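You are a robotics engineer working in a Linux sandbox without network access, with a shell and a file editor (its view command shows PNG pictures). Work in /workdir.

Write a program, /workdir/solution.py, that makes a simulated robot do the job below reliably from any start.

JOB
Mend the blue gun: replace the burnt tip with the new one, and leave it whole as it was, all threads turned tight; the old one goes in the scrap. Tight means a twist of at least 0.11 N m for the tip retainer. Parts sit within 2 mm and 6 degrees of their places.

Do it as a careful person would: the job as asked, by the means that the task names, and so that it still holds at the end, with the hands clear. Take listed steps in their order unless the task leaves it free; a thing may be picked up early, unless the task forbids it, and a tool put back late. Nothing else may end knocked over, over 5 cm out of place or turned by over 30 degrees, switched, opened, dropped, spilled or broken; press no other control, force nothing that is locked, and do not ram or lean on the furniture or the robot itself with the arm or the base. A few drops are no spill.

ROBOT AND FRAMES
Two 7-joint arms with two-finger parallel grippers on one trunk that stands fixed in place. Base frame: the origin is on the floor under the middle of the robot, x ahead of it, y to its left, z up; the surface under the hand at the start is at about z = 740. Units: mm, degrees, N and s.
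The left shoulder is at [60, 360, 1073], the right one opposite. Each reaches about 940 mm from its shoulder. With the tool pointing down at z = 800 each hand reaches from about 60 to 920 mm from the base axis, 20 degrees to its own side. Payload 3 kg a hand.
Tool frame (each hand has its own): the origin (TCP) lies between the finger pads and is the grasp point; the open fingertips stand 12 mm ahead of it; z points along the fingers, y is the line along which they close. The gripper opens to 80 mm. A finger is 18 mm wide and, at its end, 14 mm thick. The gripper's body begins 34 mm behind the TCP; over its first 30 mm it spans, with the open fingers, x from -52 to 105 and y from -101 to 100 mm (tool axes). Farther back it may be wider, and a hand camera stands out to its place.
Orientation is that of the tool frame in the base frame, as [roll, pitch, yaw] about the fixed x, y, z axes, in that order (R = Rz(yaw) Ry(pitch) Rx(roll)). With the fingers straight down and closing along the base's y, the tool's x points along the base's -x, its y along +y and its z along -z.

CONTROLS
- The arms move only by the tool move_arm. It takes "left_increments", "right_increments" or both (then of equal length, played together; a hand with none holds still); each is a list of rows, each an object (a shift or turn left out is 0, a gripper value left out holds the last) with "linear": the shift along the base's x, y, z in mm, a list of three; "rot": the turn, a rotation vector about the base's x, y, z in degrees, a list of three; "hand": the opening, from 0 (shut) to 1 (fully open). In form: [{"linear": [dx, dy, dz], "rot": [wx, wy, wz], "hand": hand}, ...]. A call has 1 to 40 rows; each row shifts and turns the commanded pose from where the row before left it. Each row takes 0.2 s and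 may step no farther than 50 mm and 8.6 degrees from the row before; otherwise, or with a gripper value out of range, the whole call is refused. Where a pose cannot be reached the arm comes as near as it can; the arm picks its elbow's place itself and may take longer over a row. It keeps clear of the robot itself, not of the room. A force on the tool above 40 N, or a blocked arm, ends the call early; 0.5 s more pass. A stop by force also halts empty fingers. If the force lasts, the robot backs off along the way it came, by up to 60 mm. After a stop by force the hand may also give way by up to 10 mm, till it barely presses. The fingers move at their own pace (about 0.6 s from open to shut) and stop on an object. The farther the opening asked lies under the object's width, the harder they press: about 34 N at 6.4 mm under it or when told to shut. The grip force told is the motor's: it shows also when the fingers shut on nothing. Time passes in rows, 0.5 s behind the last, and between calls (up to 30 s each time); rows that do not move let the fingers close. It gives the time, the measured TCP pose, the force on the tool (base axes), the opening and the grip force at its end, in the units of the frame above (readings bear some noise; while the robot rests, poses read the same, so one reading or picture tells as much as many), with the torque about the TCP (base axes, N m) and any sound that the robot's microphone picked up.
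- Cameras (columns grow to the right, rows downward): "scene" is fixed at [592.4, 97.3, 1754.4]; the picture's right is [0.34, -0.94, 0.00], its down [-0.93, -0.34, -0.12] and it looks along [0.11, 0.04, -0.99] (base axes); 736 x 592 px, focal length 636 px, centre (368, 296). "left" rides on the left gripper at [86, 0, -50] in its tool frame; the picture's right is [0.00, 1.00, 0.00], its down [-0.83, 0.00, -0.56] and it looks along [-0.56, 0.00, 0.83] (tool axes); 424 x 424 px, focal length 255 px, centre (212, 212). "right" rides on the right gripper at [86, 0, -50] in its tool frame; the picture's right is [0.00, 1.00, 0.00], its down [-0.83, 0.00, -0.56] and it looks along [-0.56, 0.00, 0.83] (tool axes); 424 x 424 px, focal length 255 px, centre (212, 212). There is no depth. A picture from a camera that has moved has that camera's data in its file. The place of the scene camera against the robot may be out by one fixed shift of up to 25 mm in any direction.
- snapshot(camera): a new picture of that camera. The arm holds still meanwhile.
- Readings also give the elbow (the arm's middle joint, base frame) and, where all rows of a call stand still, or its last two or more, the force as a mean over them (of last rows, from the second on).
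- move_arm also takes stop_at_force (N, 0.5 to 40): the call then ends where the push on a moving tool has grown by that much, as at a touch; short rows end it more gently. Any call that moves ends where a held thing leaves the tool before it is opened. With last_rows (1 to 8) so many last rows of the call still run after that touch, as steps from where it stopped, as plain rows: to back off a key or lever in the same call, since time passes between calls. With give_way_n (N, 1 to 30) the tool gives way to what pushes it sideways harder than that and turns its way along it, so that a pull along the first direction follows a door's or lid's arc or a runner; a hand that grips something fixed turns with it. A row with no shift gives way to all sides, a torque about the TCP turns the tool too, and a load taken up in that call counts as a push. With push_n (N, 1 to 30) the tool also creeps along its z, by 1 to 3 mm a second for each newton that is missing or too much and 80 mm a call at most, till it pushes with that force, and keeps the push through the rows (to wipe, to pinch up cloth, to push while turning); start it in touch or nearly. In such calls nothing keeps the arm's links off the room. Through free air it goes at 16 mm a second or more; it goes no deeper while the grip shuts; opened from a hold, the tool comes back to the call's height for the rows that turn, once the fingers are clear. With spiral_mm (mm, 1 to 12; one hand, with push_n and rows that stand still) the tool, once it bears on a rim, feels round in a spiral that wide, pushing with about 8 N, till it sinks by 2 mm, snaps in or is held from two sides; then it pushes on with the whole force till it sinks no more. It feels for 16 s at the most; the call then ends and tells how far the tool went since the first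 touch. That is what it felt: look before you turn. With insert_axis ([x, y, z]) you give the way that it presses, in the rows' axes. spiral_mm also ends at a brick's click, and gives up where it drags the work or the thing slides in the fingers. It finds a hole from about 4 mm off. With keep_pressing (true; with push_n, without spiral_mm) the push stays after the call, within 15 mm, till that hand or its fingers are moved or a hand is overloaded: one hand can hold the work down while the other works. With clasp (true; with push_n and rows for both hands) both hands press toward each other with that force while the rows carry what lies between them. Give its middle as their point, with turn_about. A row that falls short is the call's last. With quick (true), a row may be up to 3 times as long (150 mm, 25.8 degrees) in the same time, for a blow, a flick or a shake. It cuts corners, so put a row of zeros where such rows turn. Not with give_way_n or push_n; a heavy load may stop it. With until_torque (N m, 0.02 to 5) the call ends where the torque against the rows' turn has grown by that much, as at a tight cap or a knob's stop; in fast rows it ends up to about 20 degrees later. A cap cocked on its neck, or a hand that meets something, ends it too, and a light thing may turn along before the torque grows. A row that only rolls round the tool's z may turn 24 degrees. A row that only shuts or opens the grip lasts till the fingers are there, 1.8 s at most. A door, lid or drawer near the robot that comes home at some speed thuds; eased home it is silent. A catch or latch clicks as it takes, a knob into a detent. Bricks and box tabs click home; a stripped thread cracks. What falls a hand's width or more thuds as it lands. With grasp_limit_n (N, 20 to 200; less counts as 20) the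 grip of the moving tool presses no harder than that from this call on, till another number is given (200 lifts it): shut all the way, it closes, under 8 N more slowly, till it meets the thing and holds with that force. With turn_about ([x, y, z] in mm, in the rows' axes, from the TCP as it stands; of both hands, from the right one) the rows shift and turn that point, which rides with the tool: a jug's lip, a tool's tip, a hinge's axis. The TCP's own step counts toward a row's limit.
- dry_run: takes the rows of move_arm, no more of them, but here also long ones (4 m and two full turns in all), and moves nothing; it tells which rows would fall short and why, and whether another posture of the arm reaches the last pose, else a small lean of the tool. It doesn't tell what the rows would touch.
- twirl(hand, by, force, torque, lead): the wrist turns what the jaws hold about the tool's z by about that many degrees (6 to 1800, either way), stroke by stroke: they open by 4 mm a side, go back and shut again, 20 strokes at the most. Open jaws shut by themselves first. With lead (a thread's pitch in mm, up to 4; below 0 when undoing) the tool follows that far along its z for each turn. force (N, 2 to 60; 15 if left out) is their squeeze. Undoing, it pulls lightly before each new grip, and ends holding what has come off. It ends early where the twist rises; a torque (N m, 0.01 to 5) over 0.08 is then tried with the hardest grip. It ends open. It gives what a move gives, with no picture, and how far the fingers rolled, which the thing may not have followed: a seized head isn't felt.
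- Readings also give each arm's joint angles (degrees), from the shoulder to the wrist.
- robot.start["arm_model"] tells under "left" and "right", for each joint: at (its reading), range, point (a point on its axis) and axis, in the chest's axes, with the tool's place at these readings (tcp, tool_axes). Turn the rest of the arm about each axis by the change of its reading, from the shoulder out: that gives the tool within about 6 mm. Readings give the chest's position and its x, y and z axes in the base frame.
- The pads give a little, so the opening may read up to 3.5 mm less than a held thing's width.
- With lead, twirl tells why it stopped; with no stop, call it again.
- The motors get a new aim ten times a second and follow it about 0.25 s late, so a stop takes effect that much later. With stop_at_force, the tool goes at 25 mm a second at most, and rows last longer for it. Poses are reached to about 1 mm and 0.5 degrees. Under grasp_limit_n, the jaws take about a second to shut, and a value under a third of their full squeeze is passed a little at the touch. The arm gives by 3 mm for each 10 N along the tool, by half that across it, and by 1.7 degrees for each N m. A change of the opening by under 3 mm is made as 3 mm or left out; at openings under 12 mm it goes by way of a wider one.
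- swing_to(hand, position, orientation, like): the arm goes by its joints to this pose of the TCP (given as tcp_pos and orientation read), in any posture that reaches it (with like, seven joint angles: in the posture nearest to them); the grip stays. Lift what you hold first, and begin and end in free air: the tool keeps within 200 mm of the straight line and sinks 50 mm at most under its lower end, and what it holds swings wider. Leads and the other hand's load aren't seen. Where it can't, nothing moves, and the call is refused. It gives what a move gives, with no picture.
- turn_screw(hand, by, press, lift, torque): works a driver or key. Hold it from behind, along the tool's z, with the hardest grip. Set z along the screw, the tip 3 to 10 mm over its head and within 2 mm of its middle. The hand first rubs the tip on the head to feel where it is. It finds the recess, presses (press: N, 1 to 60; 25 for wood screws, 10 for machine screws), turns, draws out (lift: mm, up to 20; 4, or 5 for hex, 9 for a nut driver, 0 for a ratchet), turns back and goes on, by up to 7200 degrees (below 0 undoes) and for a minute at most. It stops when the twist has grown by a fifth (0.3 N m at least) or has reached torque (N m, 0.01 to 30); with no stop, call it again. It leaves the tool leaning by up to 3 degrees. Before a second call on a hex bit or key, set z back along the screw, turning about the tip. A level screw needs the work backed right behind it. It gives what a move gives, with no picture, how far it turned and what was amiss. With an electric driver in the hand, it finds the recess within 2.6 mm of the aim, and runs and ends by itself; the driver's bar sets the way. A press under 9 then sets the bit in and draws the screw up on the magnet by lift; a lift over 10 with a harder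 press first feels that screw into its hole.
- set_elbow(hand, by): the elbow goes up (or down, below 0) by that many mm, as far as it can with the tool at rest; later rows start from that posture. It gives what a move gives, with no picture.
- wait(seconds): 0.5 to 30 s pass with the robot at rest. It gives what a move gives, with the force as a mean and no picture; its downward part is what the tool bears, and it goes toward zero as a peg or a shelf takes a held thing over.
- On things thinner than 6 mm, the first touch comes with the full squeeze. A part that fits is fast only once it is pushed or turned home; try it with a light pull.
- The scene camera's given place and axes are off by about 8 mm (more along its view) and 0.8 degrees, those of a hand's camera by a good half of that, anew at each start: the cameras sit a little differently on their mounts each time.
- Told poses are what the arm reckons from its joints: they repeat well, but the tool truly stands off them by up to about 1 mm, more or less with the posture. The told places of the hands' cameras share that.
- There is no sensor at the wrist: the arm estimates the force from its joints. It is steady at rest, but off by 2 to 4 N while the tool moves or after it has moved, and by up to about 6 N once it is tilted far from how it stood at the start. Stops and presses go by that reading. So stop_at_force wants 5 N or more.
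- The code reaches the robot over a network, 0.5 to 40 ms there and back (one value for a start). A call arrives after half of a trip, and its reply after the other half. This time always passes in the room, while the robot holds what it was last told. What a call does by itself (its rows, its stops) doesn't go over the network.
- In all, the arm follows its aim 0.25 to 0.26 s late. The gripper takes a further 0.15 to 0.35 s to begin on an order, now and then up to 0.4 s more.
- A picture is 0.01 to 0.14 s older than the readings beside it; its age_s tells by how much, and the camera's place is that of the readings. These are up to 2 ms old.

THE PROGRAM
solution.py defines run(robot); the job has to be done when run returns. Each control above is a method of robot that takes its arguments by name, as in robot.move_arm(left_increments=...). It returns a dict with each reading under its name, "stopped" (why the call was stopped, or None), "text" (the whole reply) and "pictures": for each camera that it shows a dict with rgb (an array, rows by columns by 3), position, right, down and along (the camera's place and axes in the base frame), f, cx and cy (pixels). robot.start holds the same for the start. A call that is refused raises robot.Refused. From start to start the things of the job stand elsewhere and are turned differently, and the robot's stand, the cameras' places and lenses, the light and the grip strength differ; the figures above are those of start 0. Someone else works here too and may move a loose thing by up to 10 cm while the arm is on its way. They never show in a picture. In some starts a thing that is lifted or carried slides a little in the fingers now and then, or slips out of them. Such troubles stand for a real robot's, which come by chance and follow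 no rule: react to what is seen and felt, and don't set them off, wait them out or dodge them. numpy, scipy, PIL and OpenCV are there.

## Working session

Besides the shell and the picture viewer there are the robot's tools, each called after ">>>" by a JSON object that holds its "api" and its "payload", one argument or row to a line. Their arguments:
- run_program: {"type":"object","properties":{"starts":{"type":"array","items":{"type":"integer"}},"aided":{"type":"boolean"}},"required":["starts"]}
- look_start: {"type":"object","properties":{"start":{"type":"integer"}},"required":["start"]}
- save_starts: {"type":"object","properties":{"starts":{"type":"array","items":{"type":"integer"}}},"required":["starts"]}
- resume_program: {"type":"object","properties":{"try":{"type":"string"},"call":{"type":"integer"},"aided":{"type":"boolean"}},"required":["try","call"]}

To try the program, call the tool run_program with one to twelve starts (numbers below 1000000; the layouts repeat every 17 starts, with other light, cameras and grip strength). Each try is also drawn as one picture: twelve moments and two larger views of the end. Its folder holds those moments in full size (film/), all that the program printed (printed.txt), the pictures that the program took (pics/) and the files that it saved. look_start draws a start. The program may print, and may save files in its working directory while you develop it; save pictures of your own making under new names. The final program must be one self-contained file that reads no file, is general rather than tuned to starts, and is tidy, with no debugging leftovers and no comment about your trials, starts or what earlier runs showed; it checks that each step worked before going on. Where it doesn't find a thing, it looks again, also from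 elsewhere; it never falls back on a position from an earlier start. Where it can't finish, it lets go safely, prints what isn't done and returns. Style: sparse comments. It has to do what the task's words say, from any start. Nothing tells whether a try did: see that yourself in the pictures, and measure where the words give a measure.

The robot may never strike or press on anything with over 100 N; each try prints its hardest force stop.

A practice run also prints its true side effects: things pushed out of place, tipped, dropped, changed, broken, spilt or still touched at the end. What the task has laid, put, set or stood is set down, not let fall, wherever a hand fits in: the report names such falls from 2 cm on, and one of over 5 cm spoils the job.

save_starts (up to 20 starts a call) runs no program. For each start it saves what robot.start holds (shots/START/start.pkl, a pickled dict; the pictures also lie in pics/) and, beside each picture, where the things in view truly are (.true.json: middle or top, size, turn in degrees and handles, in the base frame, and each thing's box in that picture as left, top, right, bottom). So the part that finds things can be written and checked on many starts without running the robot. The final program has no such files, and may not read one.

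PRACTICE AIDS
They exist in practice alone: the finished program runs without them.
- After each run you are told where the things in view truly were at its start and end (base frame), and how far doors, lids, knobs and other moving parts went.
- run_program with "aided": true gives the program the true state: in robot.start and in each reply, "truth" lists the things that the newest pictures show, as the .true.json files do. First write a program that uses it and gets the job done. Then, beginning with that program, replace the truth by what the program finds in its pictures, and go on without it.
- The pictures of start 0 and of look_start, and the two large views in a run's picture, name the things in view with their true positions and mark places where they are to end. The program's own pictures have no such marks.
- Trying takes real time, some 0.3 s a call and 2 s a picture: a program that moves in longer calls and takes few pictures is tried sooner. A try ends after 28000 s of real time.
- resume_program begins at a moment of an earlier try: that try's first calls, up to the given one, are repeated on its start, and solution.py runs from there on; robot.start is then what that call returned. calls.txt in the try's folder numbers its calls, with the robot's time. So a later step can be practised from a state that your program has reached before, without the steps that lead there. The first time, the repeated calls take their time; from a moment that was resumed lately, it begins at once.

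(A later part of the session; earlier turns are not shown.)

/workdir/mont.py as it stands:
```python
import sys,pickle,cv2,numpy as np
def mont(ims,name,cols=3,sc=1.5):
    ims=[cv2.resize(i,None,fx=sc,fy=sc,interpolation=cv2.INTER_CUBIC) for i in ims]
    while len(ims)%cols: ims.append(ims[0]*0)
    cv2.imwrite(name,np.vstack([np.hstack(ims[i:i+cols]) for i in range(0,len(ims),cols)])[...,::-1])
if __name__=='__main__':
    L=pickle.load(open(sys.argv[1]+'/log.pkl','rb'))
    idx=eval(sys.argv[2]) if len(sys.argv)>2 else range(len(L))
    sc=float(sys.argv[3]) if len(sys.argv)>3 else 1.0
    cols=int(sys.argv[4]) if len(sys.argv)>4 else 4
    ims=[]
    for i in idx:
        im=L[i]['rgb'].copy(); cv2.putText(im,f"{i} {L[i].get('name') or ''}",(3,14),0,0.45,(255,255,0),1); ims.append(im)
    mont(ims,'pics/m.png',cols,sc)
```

View /workdir/pics/m.png

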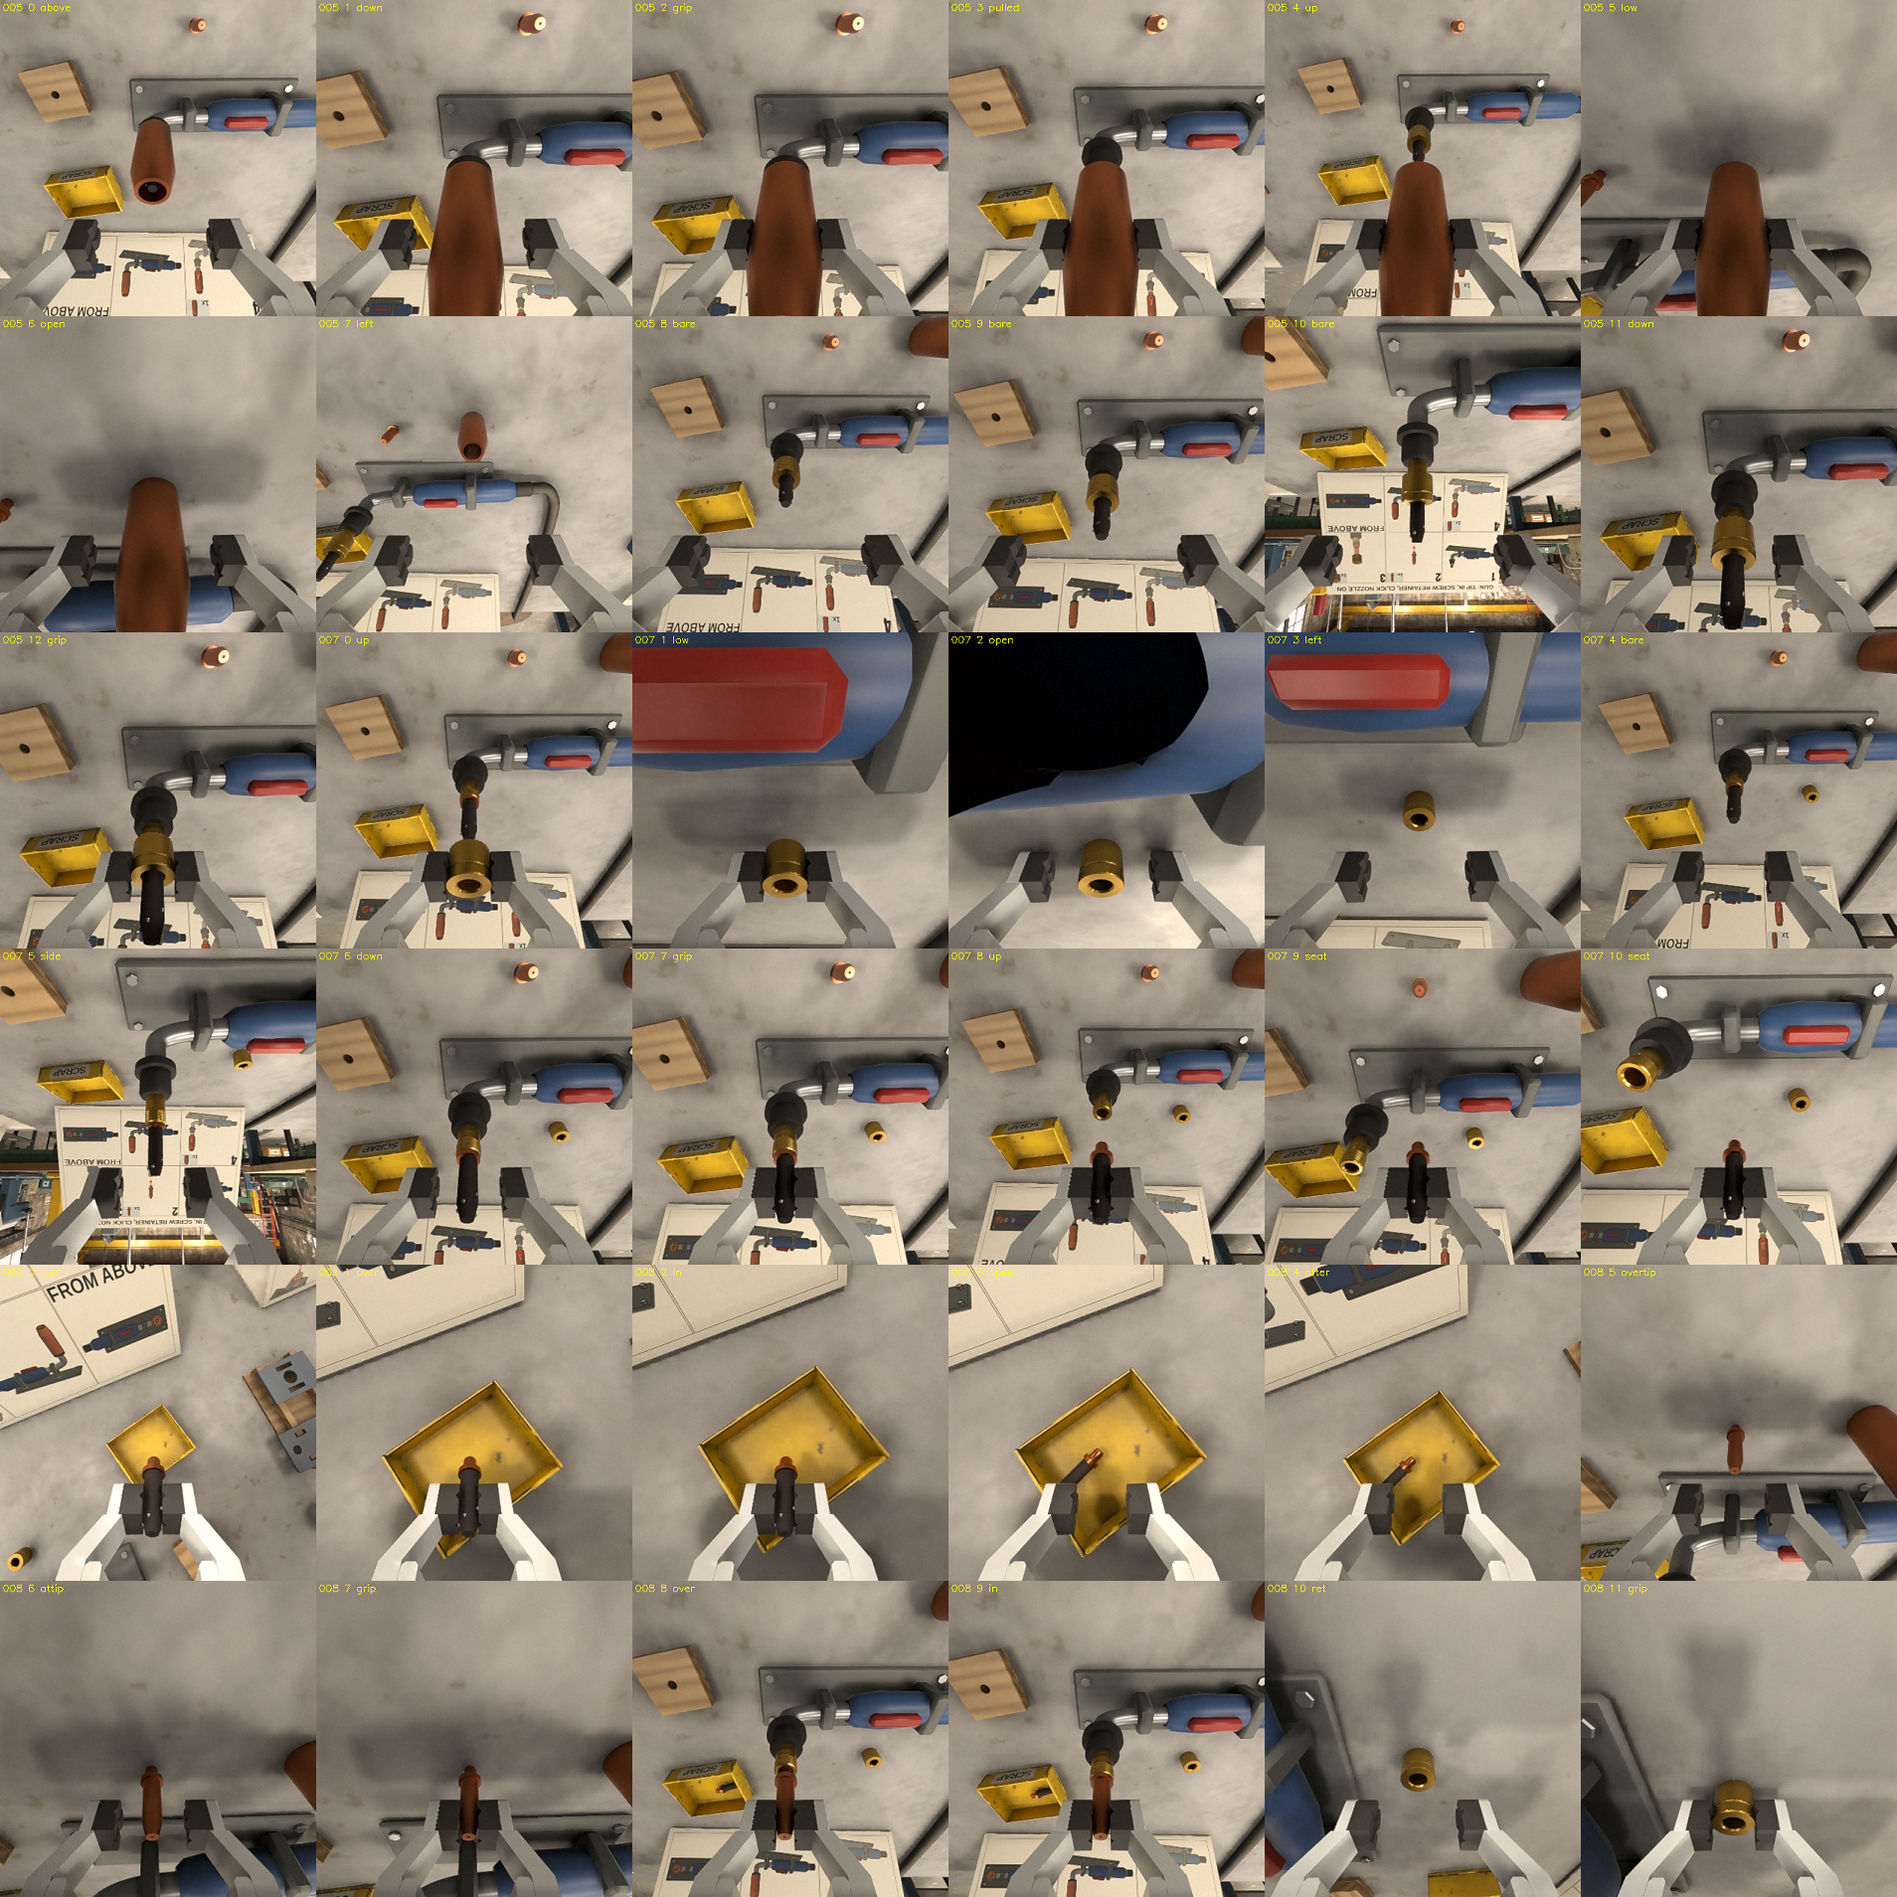

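```bash
cd /workdir && cat > src/a_vision.py <<'E'
"""Replace the burnt tip of the blue welding gun."""
import itertools

import cv2
import numpy as np
from scipy.ndimage import map_coordinates
from scipy.optimize import least_squares
from scipy.spatial.transform import Rotation

TABLE = 740.0
UP = np.array([0.0, 0.0, 1.0])
DOWN = np.diag([-1.0, 1.0, -1.0])

# Outlines as (height above the foot, radius).
NOZZLE = [(0, 16), (58, 16), (76, 11.5)]
RETAINER = [(0, 11), (19, 11)]
TIP = [(0, 3.8), (7, 3.8), (7, 6.5), (10, 6.5), (10, 4.9), (37, 4.9), (43, 3.3)]
TRAY = np.array([90.0, 70.0, 28.0])
PAD_SHIFT = np.zeros(3)


def unit(v):
    return np.asarray(v, float) / np.linalg.norm(v)


def turn(vector):
    return Rotation.from_rotvec(vector, degrees=True).as_matrix()


def heading(angle):
    return np.array([np.cos(np.radians(angle)), np.sin(np.radians(angle)), 0.0])


def bearing(v):
    return np.degrees(np.arctan2(v[1], v[0]))


def at(p, z):
    return np.array([p[0], p[1], z], float)


def flat(v):
    return float(np.hypot(v[0], v[1]))


def ramp(x, low, high):
    return np.clip((x - low) / (high - low), 0, 1)


def blur(image, sigma):
    return cv2.GaussianBlur(image.astype(np.float32), (0, 0), sigma)


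def disc(radius):
    return cv2.getStructuringElement(cv2.MORPH_ELLIPSE, (2 * radius + 1,) * 2)


def sample(image, uv):
    return map_coordinates(image, [uv[..., 1] - 0.5, uv[..., 0] - 0.5], order=1, mode="nearest")


def corners(xs, ys, zs):
    return np.array(list(itertools.product(xs, ys, zs)), float)


def lathe(outline, foot, axis=UP):
    """The convex pieces of a turned part."""
    side = unit(np.cross(axis, UP if abs(axis[2]) < 0.7 else [1, 0, 0]))
    a = np.linspace(0, 2 * np.pi, 24, endpoint=False)[:, None]
    ring = np.cos(a) * side + np.sin(a) * np.cross(axis, side)
    return [np.vstack([foot + axis * z + ring * r for z, r in pair])
            for pair in zip(outline, outline[1:]) if pair[0][0] != pair[1][0]]


def tray_shape(x):
    box = corners((-0.5, 0.5), (-0.5, 0.5), (0, 1)) * TRAY
    return [box @ turn(UP * x[2]).T + at(x, TABLE)]


def finger_shapes(opening):
    """Tips and shanks of both fingers, in tool axes."""
    h = opening / 2
    tip = corners((-9, 9), (h, h + 14.5), (-3.5, 12))
    shank = np.vstack([corners((-9, 9), (h + 8, h + 16), [-3]), corners((-11, 11), (h + 18, h + 34), [-22]),
                       corners((-11, 11), (h + 12, h + 40), [-34])])
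    return [piece * [1, s, 1] for piece in (tip, shank) for s in (1, -1)]


def pad_edges(opening):
    """Points on the edges of the black pads, each with a neighbour further along the edge."""
    h = opening / 2 - 0.2
    even = np.linspace(0.2, 0.82, 7)
    edges = [((8.5, h, 12), (8.5, h + 9.4, 12), even),
             ((8.5, h + 9.4, 12), (8.5, h + 9.6, -2.95), even),
             ((8.5, h + 9.6, -2.95), (8.5, h, -2.95), even),
             ((8.5, h + 8.65, -2.95), (-8.5, h + 8.3, -3.3), even),
             ((-8.5, h + 8.3, -3.3), (-8.5, h, -3.3), even),
             ((-8.5, h, -3.3), (-8.5, h, 12), np.array([0.08, 0.16, 0.24, 0.8, 0.88]))]
    points, ahead = [], []
    for s, (a, b, t) in itertools.product((1, -1), edges):
        a, b = np.multiply(a, [1, s, 1]), np.multiply(b, [1, s, 1])
        points.append(a + t[:, None] * (b - a) + PAD_SHIFT)
        ahead.append(points[-1] + 0.1 * s * (b - a))
    return np.vstack(points), np.vstack(ahead)


def calibrate(shots, eye, axes):
    """Where a hand's camera really sits, from its own pads. shots: (picture, opening)."""
    lens = shots[0][0]
    greys = [blur(picture["rgb"].mean(2), 0.8) for picture, _ in shots]
    edges = [pad_edges(opening) for _, opening in shots]

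    def mount(x):
        return eye + axes @ x[:3], axes @ turn(x[3:])

    def project(points, origin, frame):
        q = (points - origin) @ frame
        return q[..., :2] / q[..., 2:] * lens["f"] + (lens["cx"], lens["cy"])

    def outline(x, edge):
        uv, ahead = (project(points, *mount(x)) for points in edge)
        t = ahead - uv
        return uv, np.c_[t[:, 1], -t[:, 0]] / np.linalg.norm(t, axis=1)[:, None]

    span = np.arange(-14, 14.1, 0.7)
    shifts = corners(span, span, np.arange(-21, 21.1, 1.4))
    score = 0
    for grey, edge in zip(greys, edges):
        normal = outline(np.zeros(6), edge)[1][::3]
        uv = project(edge[0][::3], (eye + shifts @ axes.T)[:, None], axes)
        level = np.log(grey + 10)
        score += np.clip(sample(level, uv + 2 * normal) - sample(level, uv - 2 * normal), -0.3, 0.6).mean(1)
    x = np.r_[shifts[score.argmax()], 0, 0, 0]
    for width in (4, 2.5, 2):
        d = np.arange(-width, width + 0.01, 0.1)
        found = []
        for grey, edge in zip(greys, edges):
            uv, normal = outline(x, edge)
            line, step = uv[:, None] + d[:, None] * normal[:, None], 0.7 * normal[:, None]
            rise = sample(grey, line + step) - sample(grey, line - step)
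            k = rise.argmax(1)
            good = (rise.max(1) > 4) & (k > 0) & (k < len(d) - 1)
            found.append((edge, uv + d[k, None] * normal, normal * good[:, None]))

        def misfit(x):
            off = [((outline(x, edge)[0] - uv) * normal).sum(1) for edge, uv, normal in found]
            return np.r_[np.concatenate(off) / np.sqrt(len(found)), x[3:] / 0.45]

        x = least_squares(misfit, x, loss="soft_l1", f_scale=0.4).x
    return mount(x)


class View:
    """One picture, with its camera's place and maps of the colours that matter."""

    def __init__(self, picture, eye, axes, hidden=()):
        self.eye, self.axes, self.f = eye, axes, picture["f"]
        self.centre = np.array([picture["cx"], picture["cy"]], float)
        rgb = blur(picture["rgb"], 0.6) + 1
        self.size = np.array(rgb.shape[1::-1])
        lit = rgb[rgb[..., 1] > np.percentile(rgb[..., 1], 30)]
        rgb /= np.median(lit / lit[:, 1:2], axis=0) * np.median(lit[:, 1])
        r, g, b = rgb.transpose(2, 0, 1)
        self.grey = rgb.mean(2)
        self.tint = (rgb.max(2) - rgb.min(2)) / (rgb.max(2) + 0.06)
        warm = ramp((r - b) / (r + 0.04), 0.15, 0.52)
        hue = (g - b) / np.maximum(r - b, 0.02)
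        copper = warm * ramp(hue, 0.08, 0.18) * ramp(hue, 0.56, 0.46)
        around = cv2.morphologyEx(self.grey, cv2.MORPH_CLOSE, disc(17))
        self.colour = {"copper": copper,
                       "brass": warm * ramp(hue, 0.52, 0.62) * ramp(hue, 1.15, 1.0),
                       "burnt": np.maximum(copper, ramp(self.grey / around, 0.8, 0.5)),
                       "blue": ramp((b - r) / (b + 0.04), 0.2, 0.4)}
        self.open = cv2.dilate(self.draw(hidden, (0, 0, *self.size)), disc(3)) < 0.05

    def project(self, points):
        q = (np.asarray(points) - self.eye) @ self.axes
        return q[..., :2] / np.maximum(q[..., 2:], 5) * self.f + self.centre

    def on_level(self, uv, z):
        ray = np.concatenate([(uv - self.centre) / self.f, np.ones_like(uv[..., :1])], -1) @ self.axes.T
        return self.eye + ray * (z - self.eye[2]) / np.minimum(ray[..., 2:], -1e-3)

    def shows(self, points):
        uv = self.project(points)
        inside = ((uv > 4) & (uv < self.size - 4)).all(-1)
        u, v = np.moveaxis(np.clip(uv, 0, self.size - 1).astype(int), -1, 0)
        return inside & self.open[v, u]

    def draw(self, pieces, box):
        width, height = box[2] - box[0], box[3] - box[1]
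        canvas = np.zeros((4 * height, 4 * width), np.uint8)
        for piece in pieces:
            uv = (self.project(piece) - box[:2]) * 4 - 0.5
            cv2.fillConvexPoly(canvas, cv2.convexHull(np.round(uv * 16).astype(np.int32)), 255, shift=4)
        return cv2.resize(canvas, (width, height), interpolation=cv2.INTER_AREA) / np.float32(255)

    def patches(self, colour, least=12):
        """The pixels of each patch of a colour."""
        mask = ((self.colour[colour] > 0.6) & self.open).astype(np.uint8)
        count, labels, stats, _ = cv2.connectedComponentsWithStats(cv2.morphologyEx(mask, cv2.MORPH_CLOSE, disc(1)))
        return [np.argwhere(labels == i)[:, ::-1] + 0.5 for i in range(1, count) if stats[i, 4] >= least]


def fit(views, colour, shape, x, prior=None):
    """Moves shape(x) onto the colour in the views. Gives x and how well the outlines agree, 0 to 1."""
    x = start = np.array(x, float)
    weight = np.full(len(x), 1e-3) if prior is None else 1 / np.square(prior)
    for sigma, rounds in ((3.0, 4), (1.0, 4)):
        crops = []
        for view in views:
            uv = view.project(np.vstack(shape(x)))
            low = np.clip(uv.min(0) - 6 * sigma, 0, view.size).astype(int)
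            high = np.clip(uv.max(0) + 6 * sigma, 0, view.size).astype(int)
            if (high - low).min() > 4:
                part = np.s_[low[1]:high[1], low[0]:high[0]]
                crops.append((view, (*low, *high), blur(view.colour[colour][part], sigma), view.open[part]))
        if not crops:
            return x, 0.0

        def drawn(x):
            pieces = shape(x)
            return np.concatenate([blur(view.draw(pieces, box), sigma)[keep] for view, box, _, keep in crops])

        seen = np.concatenate([image[keep] for _, _, image, keep in crops])
        for _ in range(rounds):
            slope = np.array([drawn(x + d / 2) - drawn(x - d / 2) for d in np.eye(len(x))])
            step = np.linalg.solve(slope @ slope.T + np.diag(weight),
                                   slope @ (seen - drawn(x)) + weight * (start - x))
            x = x + np.clip(step, -8, 8)
            if abs(step).max() < 0.05:
                break
    model = drawn(x)
    return x, float(np.minimum(model, seen).sum() / (np.maximum(model, seen).sum() + 1e-6))
E
cat > tv.py <<'E'
import sys,pickle,time; sys.path.insert(0,'src')
import a_vision as V
from a_vision import *
from mont import mont
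S=[102,103,104,105,106,107,109,110,112,114,115,117]
def told(l):
    R=l['R']; return R.T@(l['position']-l['p']), R.T@np.array([l['right'],l['down'],l['along']]).T
def mkview(l,m):
    return View(l,l['p']+l['R']@m[0],l['R']@m[1],[s@l['R'].T+l['p'] for s in finger_shapes(l['w'])])
def tr(L,name):
    for l in L:
        for t in l['truth'] or []:
            if t['name']==name: return np.array(t['centre'])
def load(s):
    L=pickle.load(open(f'runs/011_start{s}/log.pkl','rb'))
    G=tr(L,'gas nozzle');T=tr(L,'new tip')
    sh=np.array([[60,360],[60,-360]])
    g=np.linalg.norm(sh-G[:2],axis=1).argmin(); t=np.linalg.norm(sh-T[:2],axis=1).argmin()
    side=[0,1,g,g,t,t][:len(L)]
    M=[calibrate([(l,min(l['w'],80)) for l,k in zip(L,side) if k==a and l['w']>70],*told(L[a])) for a in (0,1)]
    return L,side,M,G,T
def overlay(l,v,pieces,k=3,half=70):
    im=cv2.resize(l['rgb'],None,fx=k,fy=k,interpolation=cv2.INTER_CUBIC)
    m=cv2.resize(v.draw(pieces,(0,0,*v.size)),None,fx=k,fy=k,interpolation=cv2.INTER_LINEAR)>0.5
    cs,_=cv2.findContours(m.astype(np.uint8),cv2.RETR_LIST,cv2.CHAIN_APPROX_NONE)
    for c in cs:
        for p in c[::4,0]: im[p[1],p[0]]=(0,255,0)
    c=np.clip(v.project(np.vstack(pieces)).mean(0),half,424-half)*k
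    return im[int(c[1])-half*k:int(c[1])+half*k,int(c[0])-half*k:int(c[0])+half*k]
if __name__=='__main__':
    if len(sys.argv)>1: V.PAD_SHIFT=np.array(eval(sys.argv[1]),float)
    ims=[];E=[]
    for s in S:
        L,side,M,G,T=load(s); vs=[mkview(l,M[k]) for l,k in zip(L,side)]
        out=[]
        for k in (2,3):
            x,sc=fit([vs[k]],'copper',lambda x:lathe(NOZZLE,at(x,818)),G[:2]+2); e=(L[k]['R'].T@at(x-G[:2],0))[:2]; out+=[*e,sc]
            if k==2: ims.append(overlay(L[k],vs[k],lathe(NOZZLE,at(x,818))))
        x,sc=fit(vs[2:4],'copper',lambda x:lathe(NOZZLE,x),at(G,818)+2); out+=[*(x-at(G,818))]
        for k in (4,5):
            if k>=len(L): out+=[np.nan]*3; continue
            x,sc=fit([vs[k]],'copper',lambda x:lathe(TIP,at(x,740)),T[:2]+2); e=(L[k]['R'].T@at(x-T[:2],0))[:2]; out+=[*e,sc]
            if k==5: ims.append(overlay(L[k],vs[k],lathe(TIP,at(x,740)),6,35))
        E.append(out); print(s,side[2],side[4],np.array2string(np.array(out),precision=2,suppress_small=True,max_line_width=200,floatmode='fixed',sign=' '))
    np.set_printoptions(precision=2,suppress=True,linewidth=200); print(np.nanmean(E,0)); print(np.nanstd(E,0))
    mont(ims[:12],'pics/m.png',4,1)
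E
time python3 tv.py
```

```text
102 0 0 [-1.05  0.29  0.78 -0.35  0.53  0.82  1.12 -0.18 -1.46 -1.54  0.91  0.74 -2.08  0.74  0.83]
103 0 1 [ 1.45 -0.46  0.80  0.70 -0.55  0.84  0.02 -0.70 -2.63  1.78  0.50  0.80  2.21  0.64  0.83]
104 1 1 [ 1.36 -0.29  0.78  1.27 -0.17  0.80  0.49  0.14 -3.24  0.53  0.31  0.79  1.04 -0.02  0.81]
105 1 0 [ 1.53 -0.31  0.77  0.94  0.32  0.78  0.24  0.23 -3.15  1.01  0.23  0.74  1.34  0.07  0.80]
106 0 0 [ 1.10 -0.31  0.77  0.97 -0.26  0.82  0.32 -0.51 -2.76  0.08 -0.34  0.82   nan   nan   nan]
107 1 1 [ 0.14  0.51  0.79  0.25 -0.44  0.81  1.08  0.76 -2.46 -0.24  0.37  0.81   nan   nan   nan]
109 0 1 [ 0.59 -0.29  0.79  0.46  0.28  0.83  0.92 -0.67 -2.90  0.71  0.40  0.73   nan   nan   nan]
110 0 1 [ 2.10  0.53  0.75  1.92 -0.15  0.80  0.12  0.21 -3.98  1.32 -0.06  0.71  1.34 -0.12  0.80]
112 0 1 [ 1.92  0.21  0.74  1.47 -0.26  0.81  0.22 -0.31 -3.99  1.01  0.23  0.63  0.93  0.47  0.74]
114 1 1 [ 1.39  0.17  0.78  1.13  0.14  0.80  0.44  0.40 -3.29  1.28 -0.61  0.72  1.64 -0.22  0.79]
115 0 1 [ 1.03 -0.30  0.76  0.84 -0.16  0.80  0.55 -0.67 -3.60  1.17  0.40  0.67  1.76  0.36  0.77]
117 0 1 [ 1.25  0.19  0.75  0.57  0.08  0.81  0.48 -0.42 -3.10 -0.55 -0.31  0.70 -0.13 -0.17  0.81]
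[ 1.07 -0.01  0.77  0.85 -0.05  0.81  0.5  -0.14 -3.05  0.55  0.17  0.74  0.89  0.2   0.8 ]
[0.81 0.34 0.02 0.57 0.31 0.01 0.35 0.46 0.67 0.91 0.41 0.06 1.22 0.34 0.03]
real	0m12.841s
user	0m12.201s
sys	0m0.802s
```

View /workdir/pics/m.png

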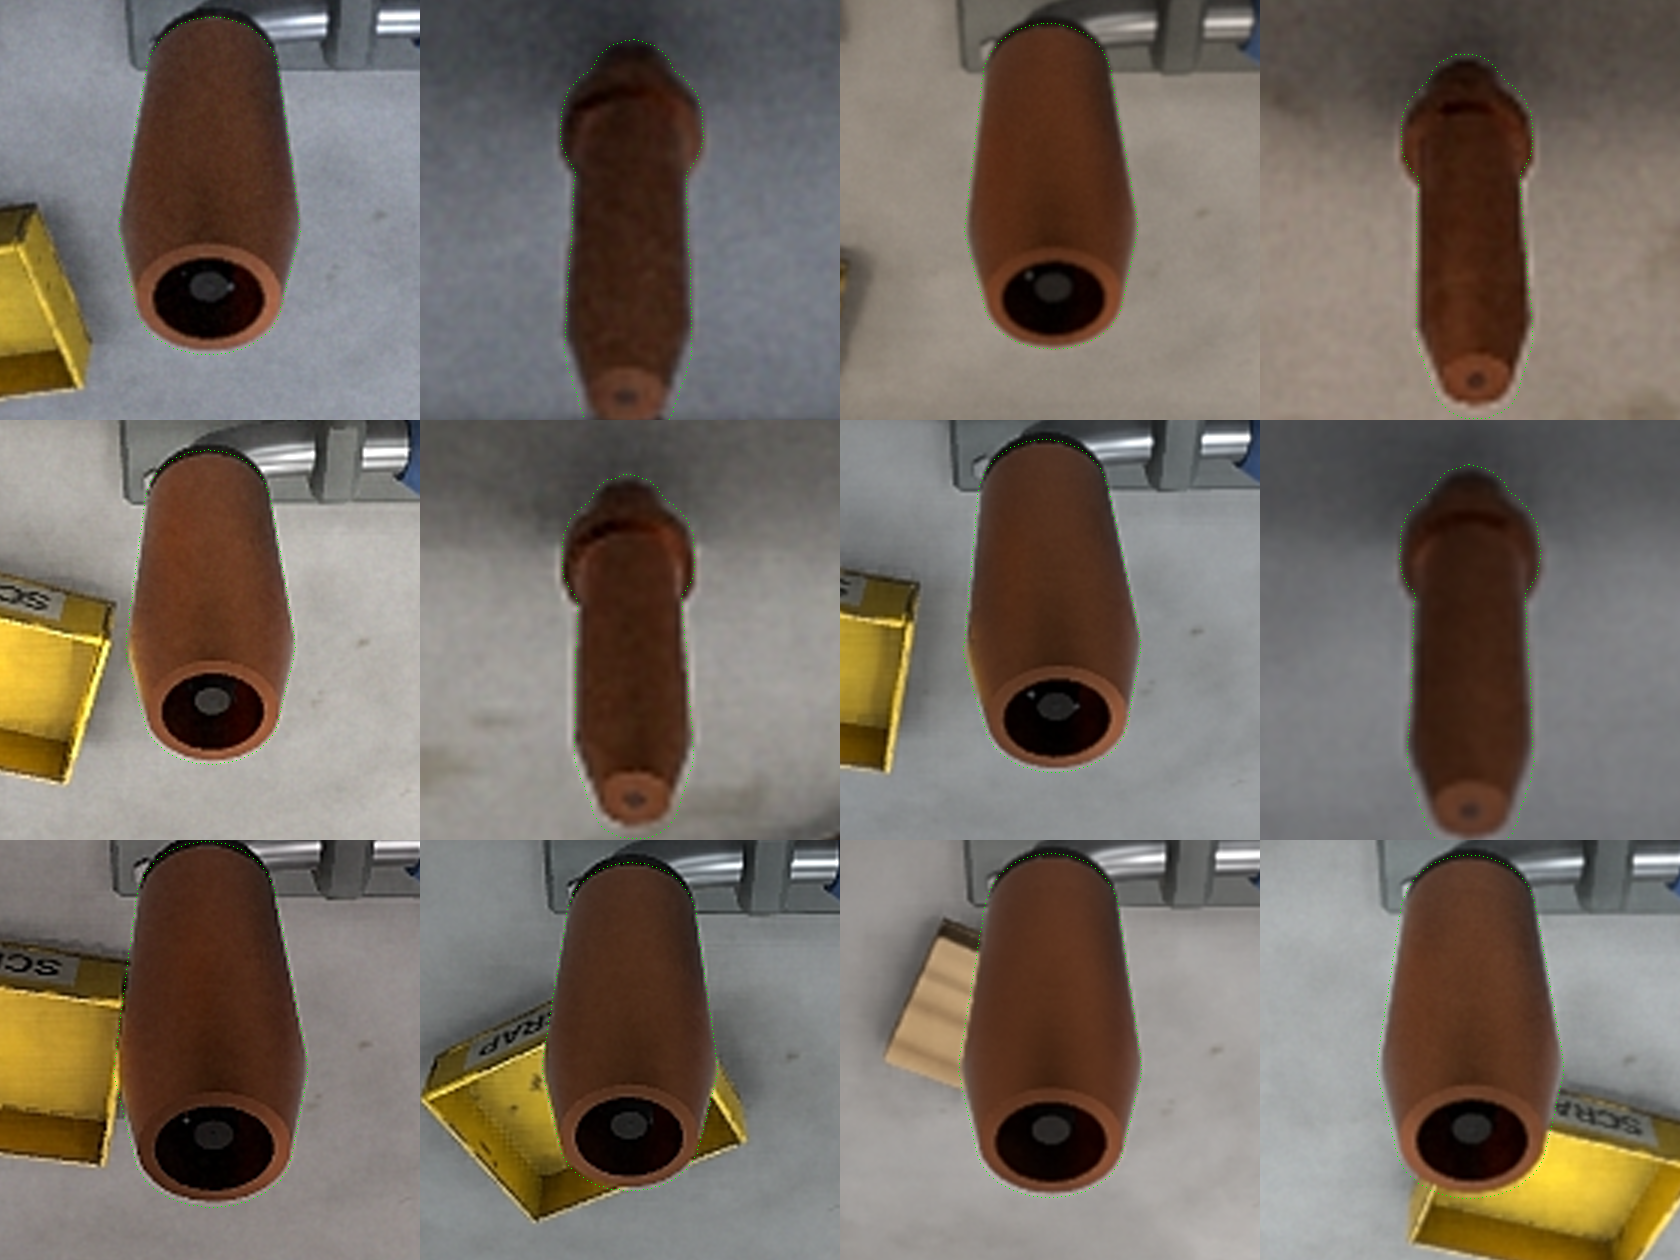

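```bash
cd /workdir && python3 - <<'E'
s=open('src/a_vision.py').read()
old=s[s.index("        warm = ramp((r - b)"):s.index("        around = cv2.morphologyEx")]
new='''        chroma = r - b
        warm = cv2.dilate(ramp(chroma / (r + 0.04), 0.3, 0.48), disc(2))
        hue = (g - b) / np.maximum(chroma, 0.02)

        def tinted(low, high):
            own = chroma * ramp(hue, low - 0.1, low) * ramp(hue, high + 0.1, high)
            return filled(warm * ramp(own / np.maximum(cv2.dilate(own, disc(2)), 0.1), 0.2, 0.8))

        copper = tinted(0.18, 0.46)
'''
s=s.replace(old,new)
s=s.replace('''"brass": warm * ramp(hue, 0.52, 0.62) * ramp(hue, 1.15, 1.0),''','''"brass": tinted(0.62, 1.0),''')
s=s.replace("from scipy.ndimage import map_coordinates","from scipy.ndimage import binary_fill_holes, map_coordinates")
s=s.replace('''def sample(image, uv):''','''def filled(image):
    return np.maximum(image, cv2.erode(binary_fill_holes(image > 0.5).astype(np.float32), disc(1)))


def sample(image, uv):''')
open('src/a_vision.py','w').write(s)
E
python3 tv.py; python3 tv.py "[0,0,-2]" | tail -2
```

```text
102 0 0 [-1.03  0.26  0.92 -0.25  0.68  0.93  1.02 -0.01 -0.91 -1.80  0.90  0.85 -1.95  0.75  0.86]
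103 0 1 [ 1.26 -0.44  0.93  0.70 -0.46  0.94 -0.09 -0.55 -2.05  1.56  0.51  0.87  2.06  0.64  0.85]
104 1 1 [ 1.20 -0.20  0.91  1.23 -0.19  0.91  0.42  0.07 -2.80  0.28  0.35  0.86  1.05 -0.04  0.86]
105 1 0 [ 1.41 -0.22  0.91  0.93  0.30  0.91 -0.01  0.14 -2.49  0.81  0.28  0.85  1.45  0.11  0.85]
106 0 0 [ 0.96 -0.23  0.91  1.04 -0.28  0.92  0.18 -0.37 -2.39 -0.25 -0.29  0.86   nan   nan   nan]
107 1 1 [ 0.11  0.57  0.93  0.16 -0.42  0.93  0.97  0.72 -2.13 -0.43  0.37  0.87   nan   nan   nan]
109 0 1 [ 0.51 -0.25  0.91  0.58  0.31  0.92  0.73 -0.47 -2.29  0.37  0.39  0.84   nan   nan   nan]
110 0 1 [ 2.15  0.54  0.89  2.20 -0.08  0.91 -0.01  0.35 -3.65  0.93  0.05  0.81  1.28 -0.18  0.84]
112 0 1 [ 1.87  0.23  0.89  1.50 -0.24  0.92  0.01 -0.07 -3.32  0.78  0.24  0.76  0.90  0.40  0.81]
114 1 1 [ 1.17  0.14  0.92  1.08  0.03  0.91  0.35  0.25 -2.72  1.06 -0.62  0.84  1.59 -0.22  0.84]
115 0 1 [ 0.86 -0.27  0.89  1.01 -0.13  0.90  0.39 -0.48 -2.92  0.99  0.47  0.77  1.68  0.32  0.81]
117 0 1 [ 1.20  0.22  0.90  0.72  0.14  0.92  0.34 -0.18 -2.60 -0.82 -0.32  0.78 -0.07 -0.20  0.85]
[ 0.97  0.03  0.91  0.91 -0.03  0.92  0.36 -0.05 -2.52  0.29  0.2   0.83  0.89  0.18  0.84]
[0.8  0.32 0.01 0.6  0.32 0.01 0.36 0.37 0.66 0.91 0.4  0.04 1.15 0.35 0.02]
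[-0.48  0.04  0.94 -0.56 -0.03  0.95  0.36 -0.05 -0.52 -0.65  0.2   0.85 -0.78  0.18  0.87]
[0.85 0.29 0.01 0.66 0.32 0.01 0.36 0.37 0.66 0.92 0.4  0.04 1.21 0.34 0.02]
```

```bash
cd /workdir && python3 - <<'E'
s=open('src/a_vision.py').read()
s=s.replace("PAD_SHIFT = np.zeros(3)","PAD_SHIFT = np.array([0, 0, -1.6])")
s=s.replace('''    def patches(self''','''    def bare(self):
        """The pixels that show bare bench: wide, smooth and grey."""
        level = blur(np.log(self.grey + 0.05), 1.0)
        slope = np.hypot(*np.gradient(level))
        rough = ((slope > 0.03) | (blur(self.tint, 1.0) > 0.24)).astype(np.uint8)
        rough = cv2.morphologyEx(rough, cv2.MORPH_CLOSE, disc(2))
        count, labels, stats, _ = cv2.connectedComponentsWithStats(1 - rough, connectivity=4)
        wide = [i for i in range(1, count) if stats[i, 4] > 7000 and np.median(self.grey[labels == i]) > 0.62]
        _, labels, stats, _ = cv2.connectedComponentsWithStats((~np.isin(labels, wide)).astype(np.uint8))
        return (labels == 0) | (stats[:, 4] < 70)[labels]

    def patches(self''')
open('src/a_vision.py','w').write(s)
E
cat > tv2.py <<'E'
from tv import *
ims=[]
for s in S:
    L,side,M,G,T=load(s); vs=[mkview(l,M[k]) for l,k in zip(L,side)]
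    for k in (0,len(L)-1):
        im=L[k]['rgb'].copy(); b=vs[k].bare(); im[~b]=im[~b]*0.5+[120,0,0]; im[~vs[k].open]//=2; ims.append(im)
mont(ims,'pics/m.png',6,0.75)
E
python3 tv2.py
```

```text
(no output)
```

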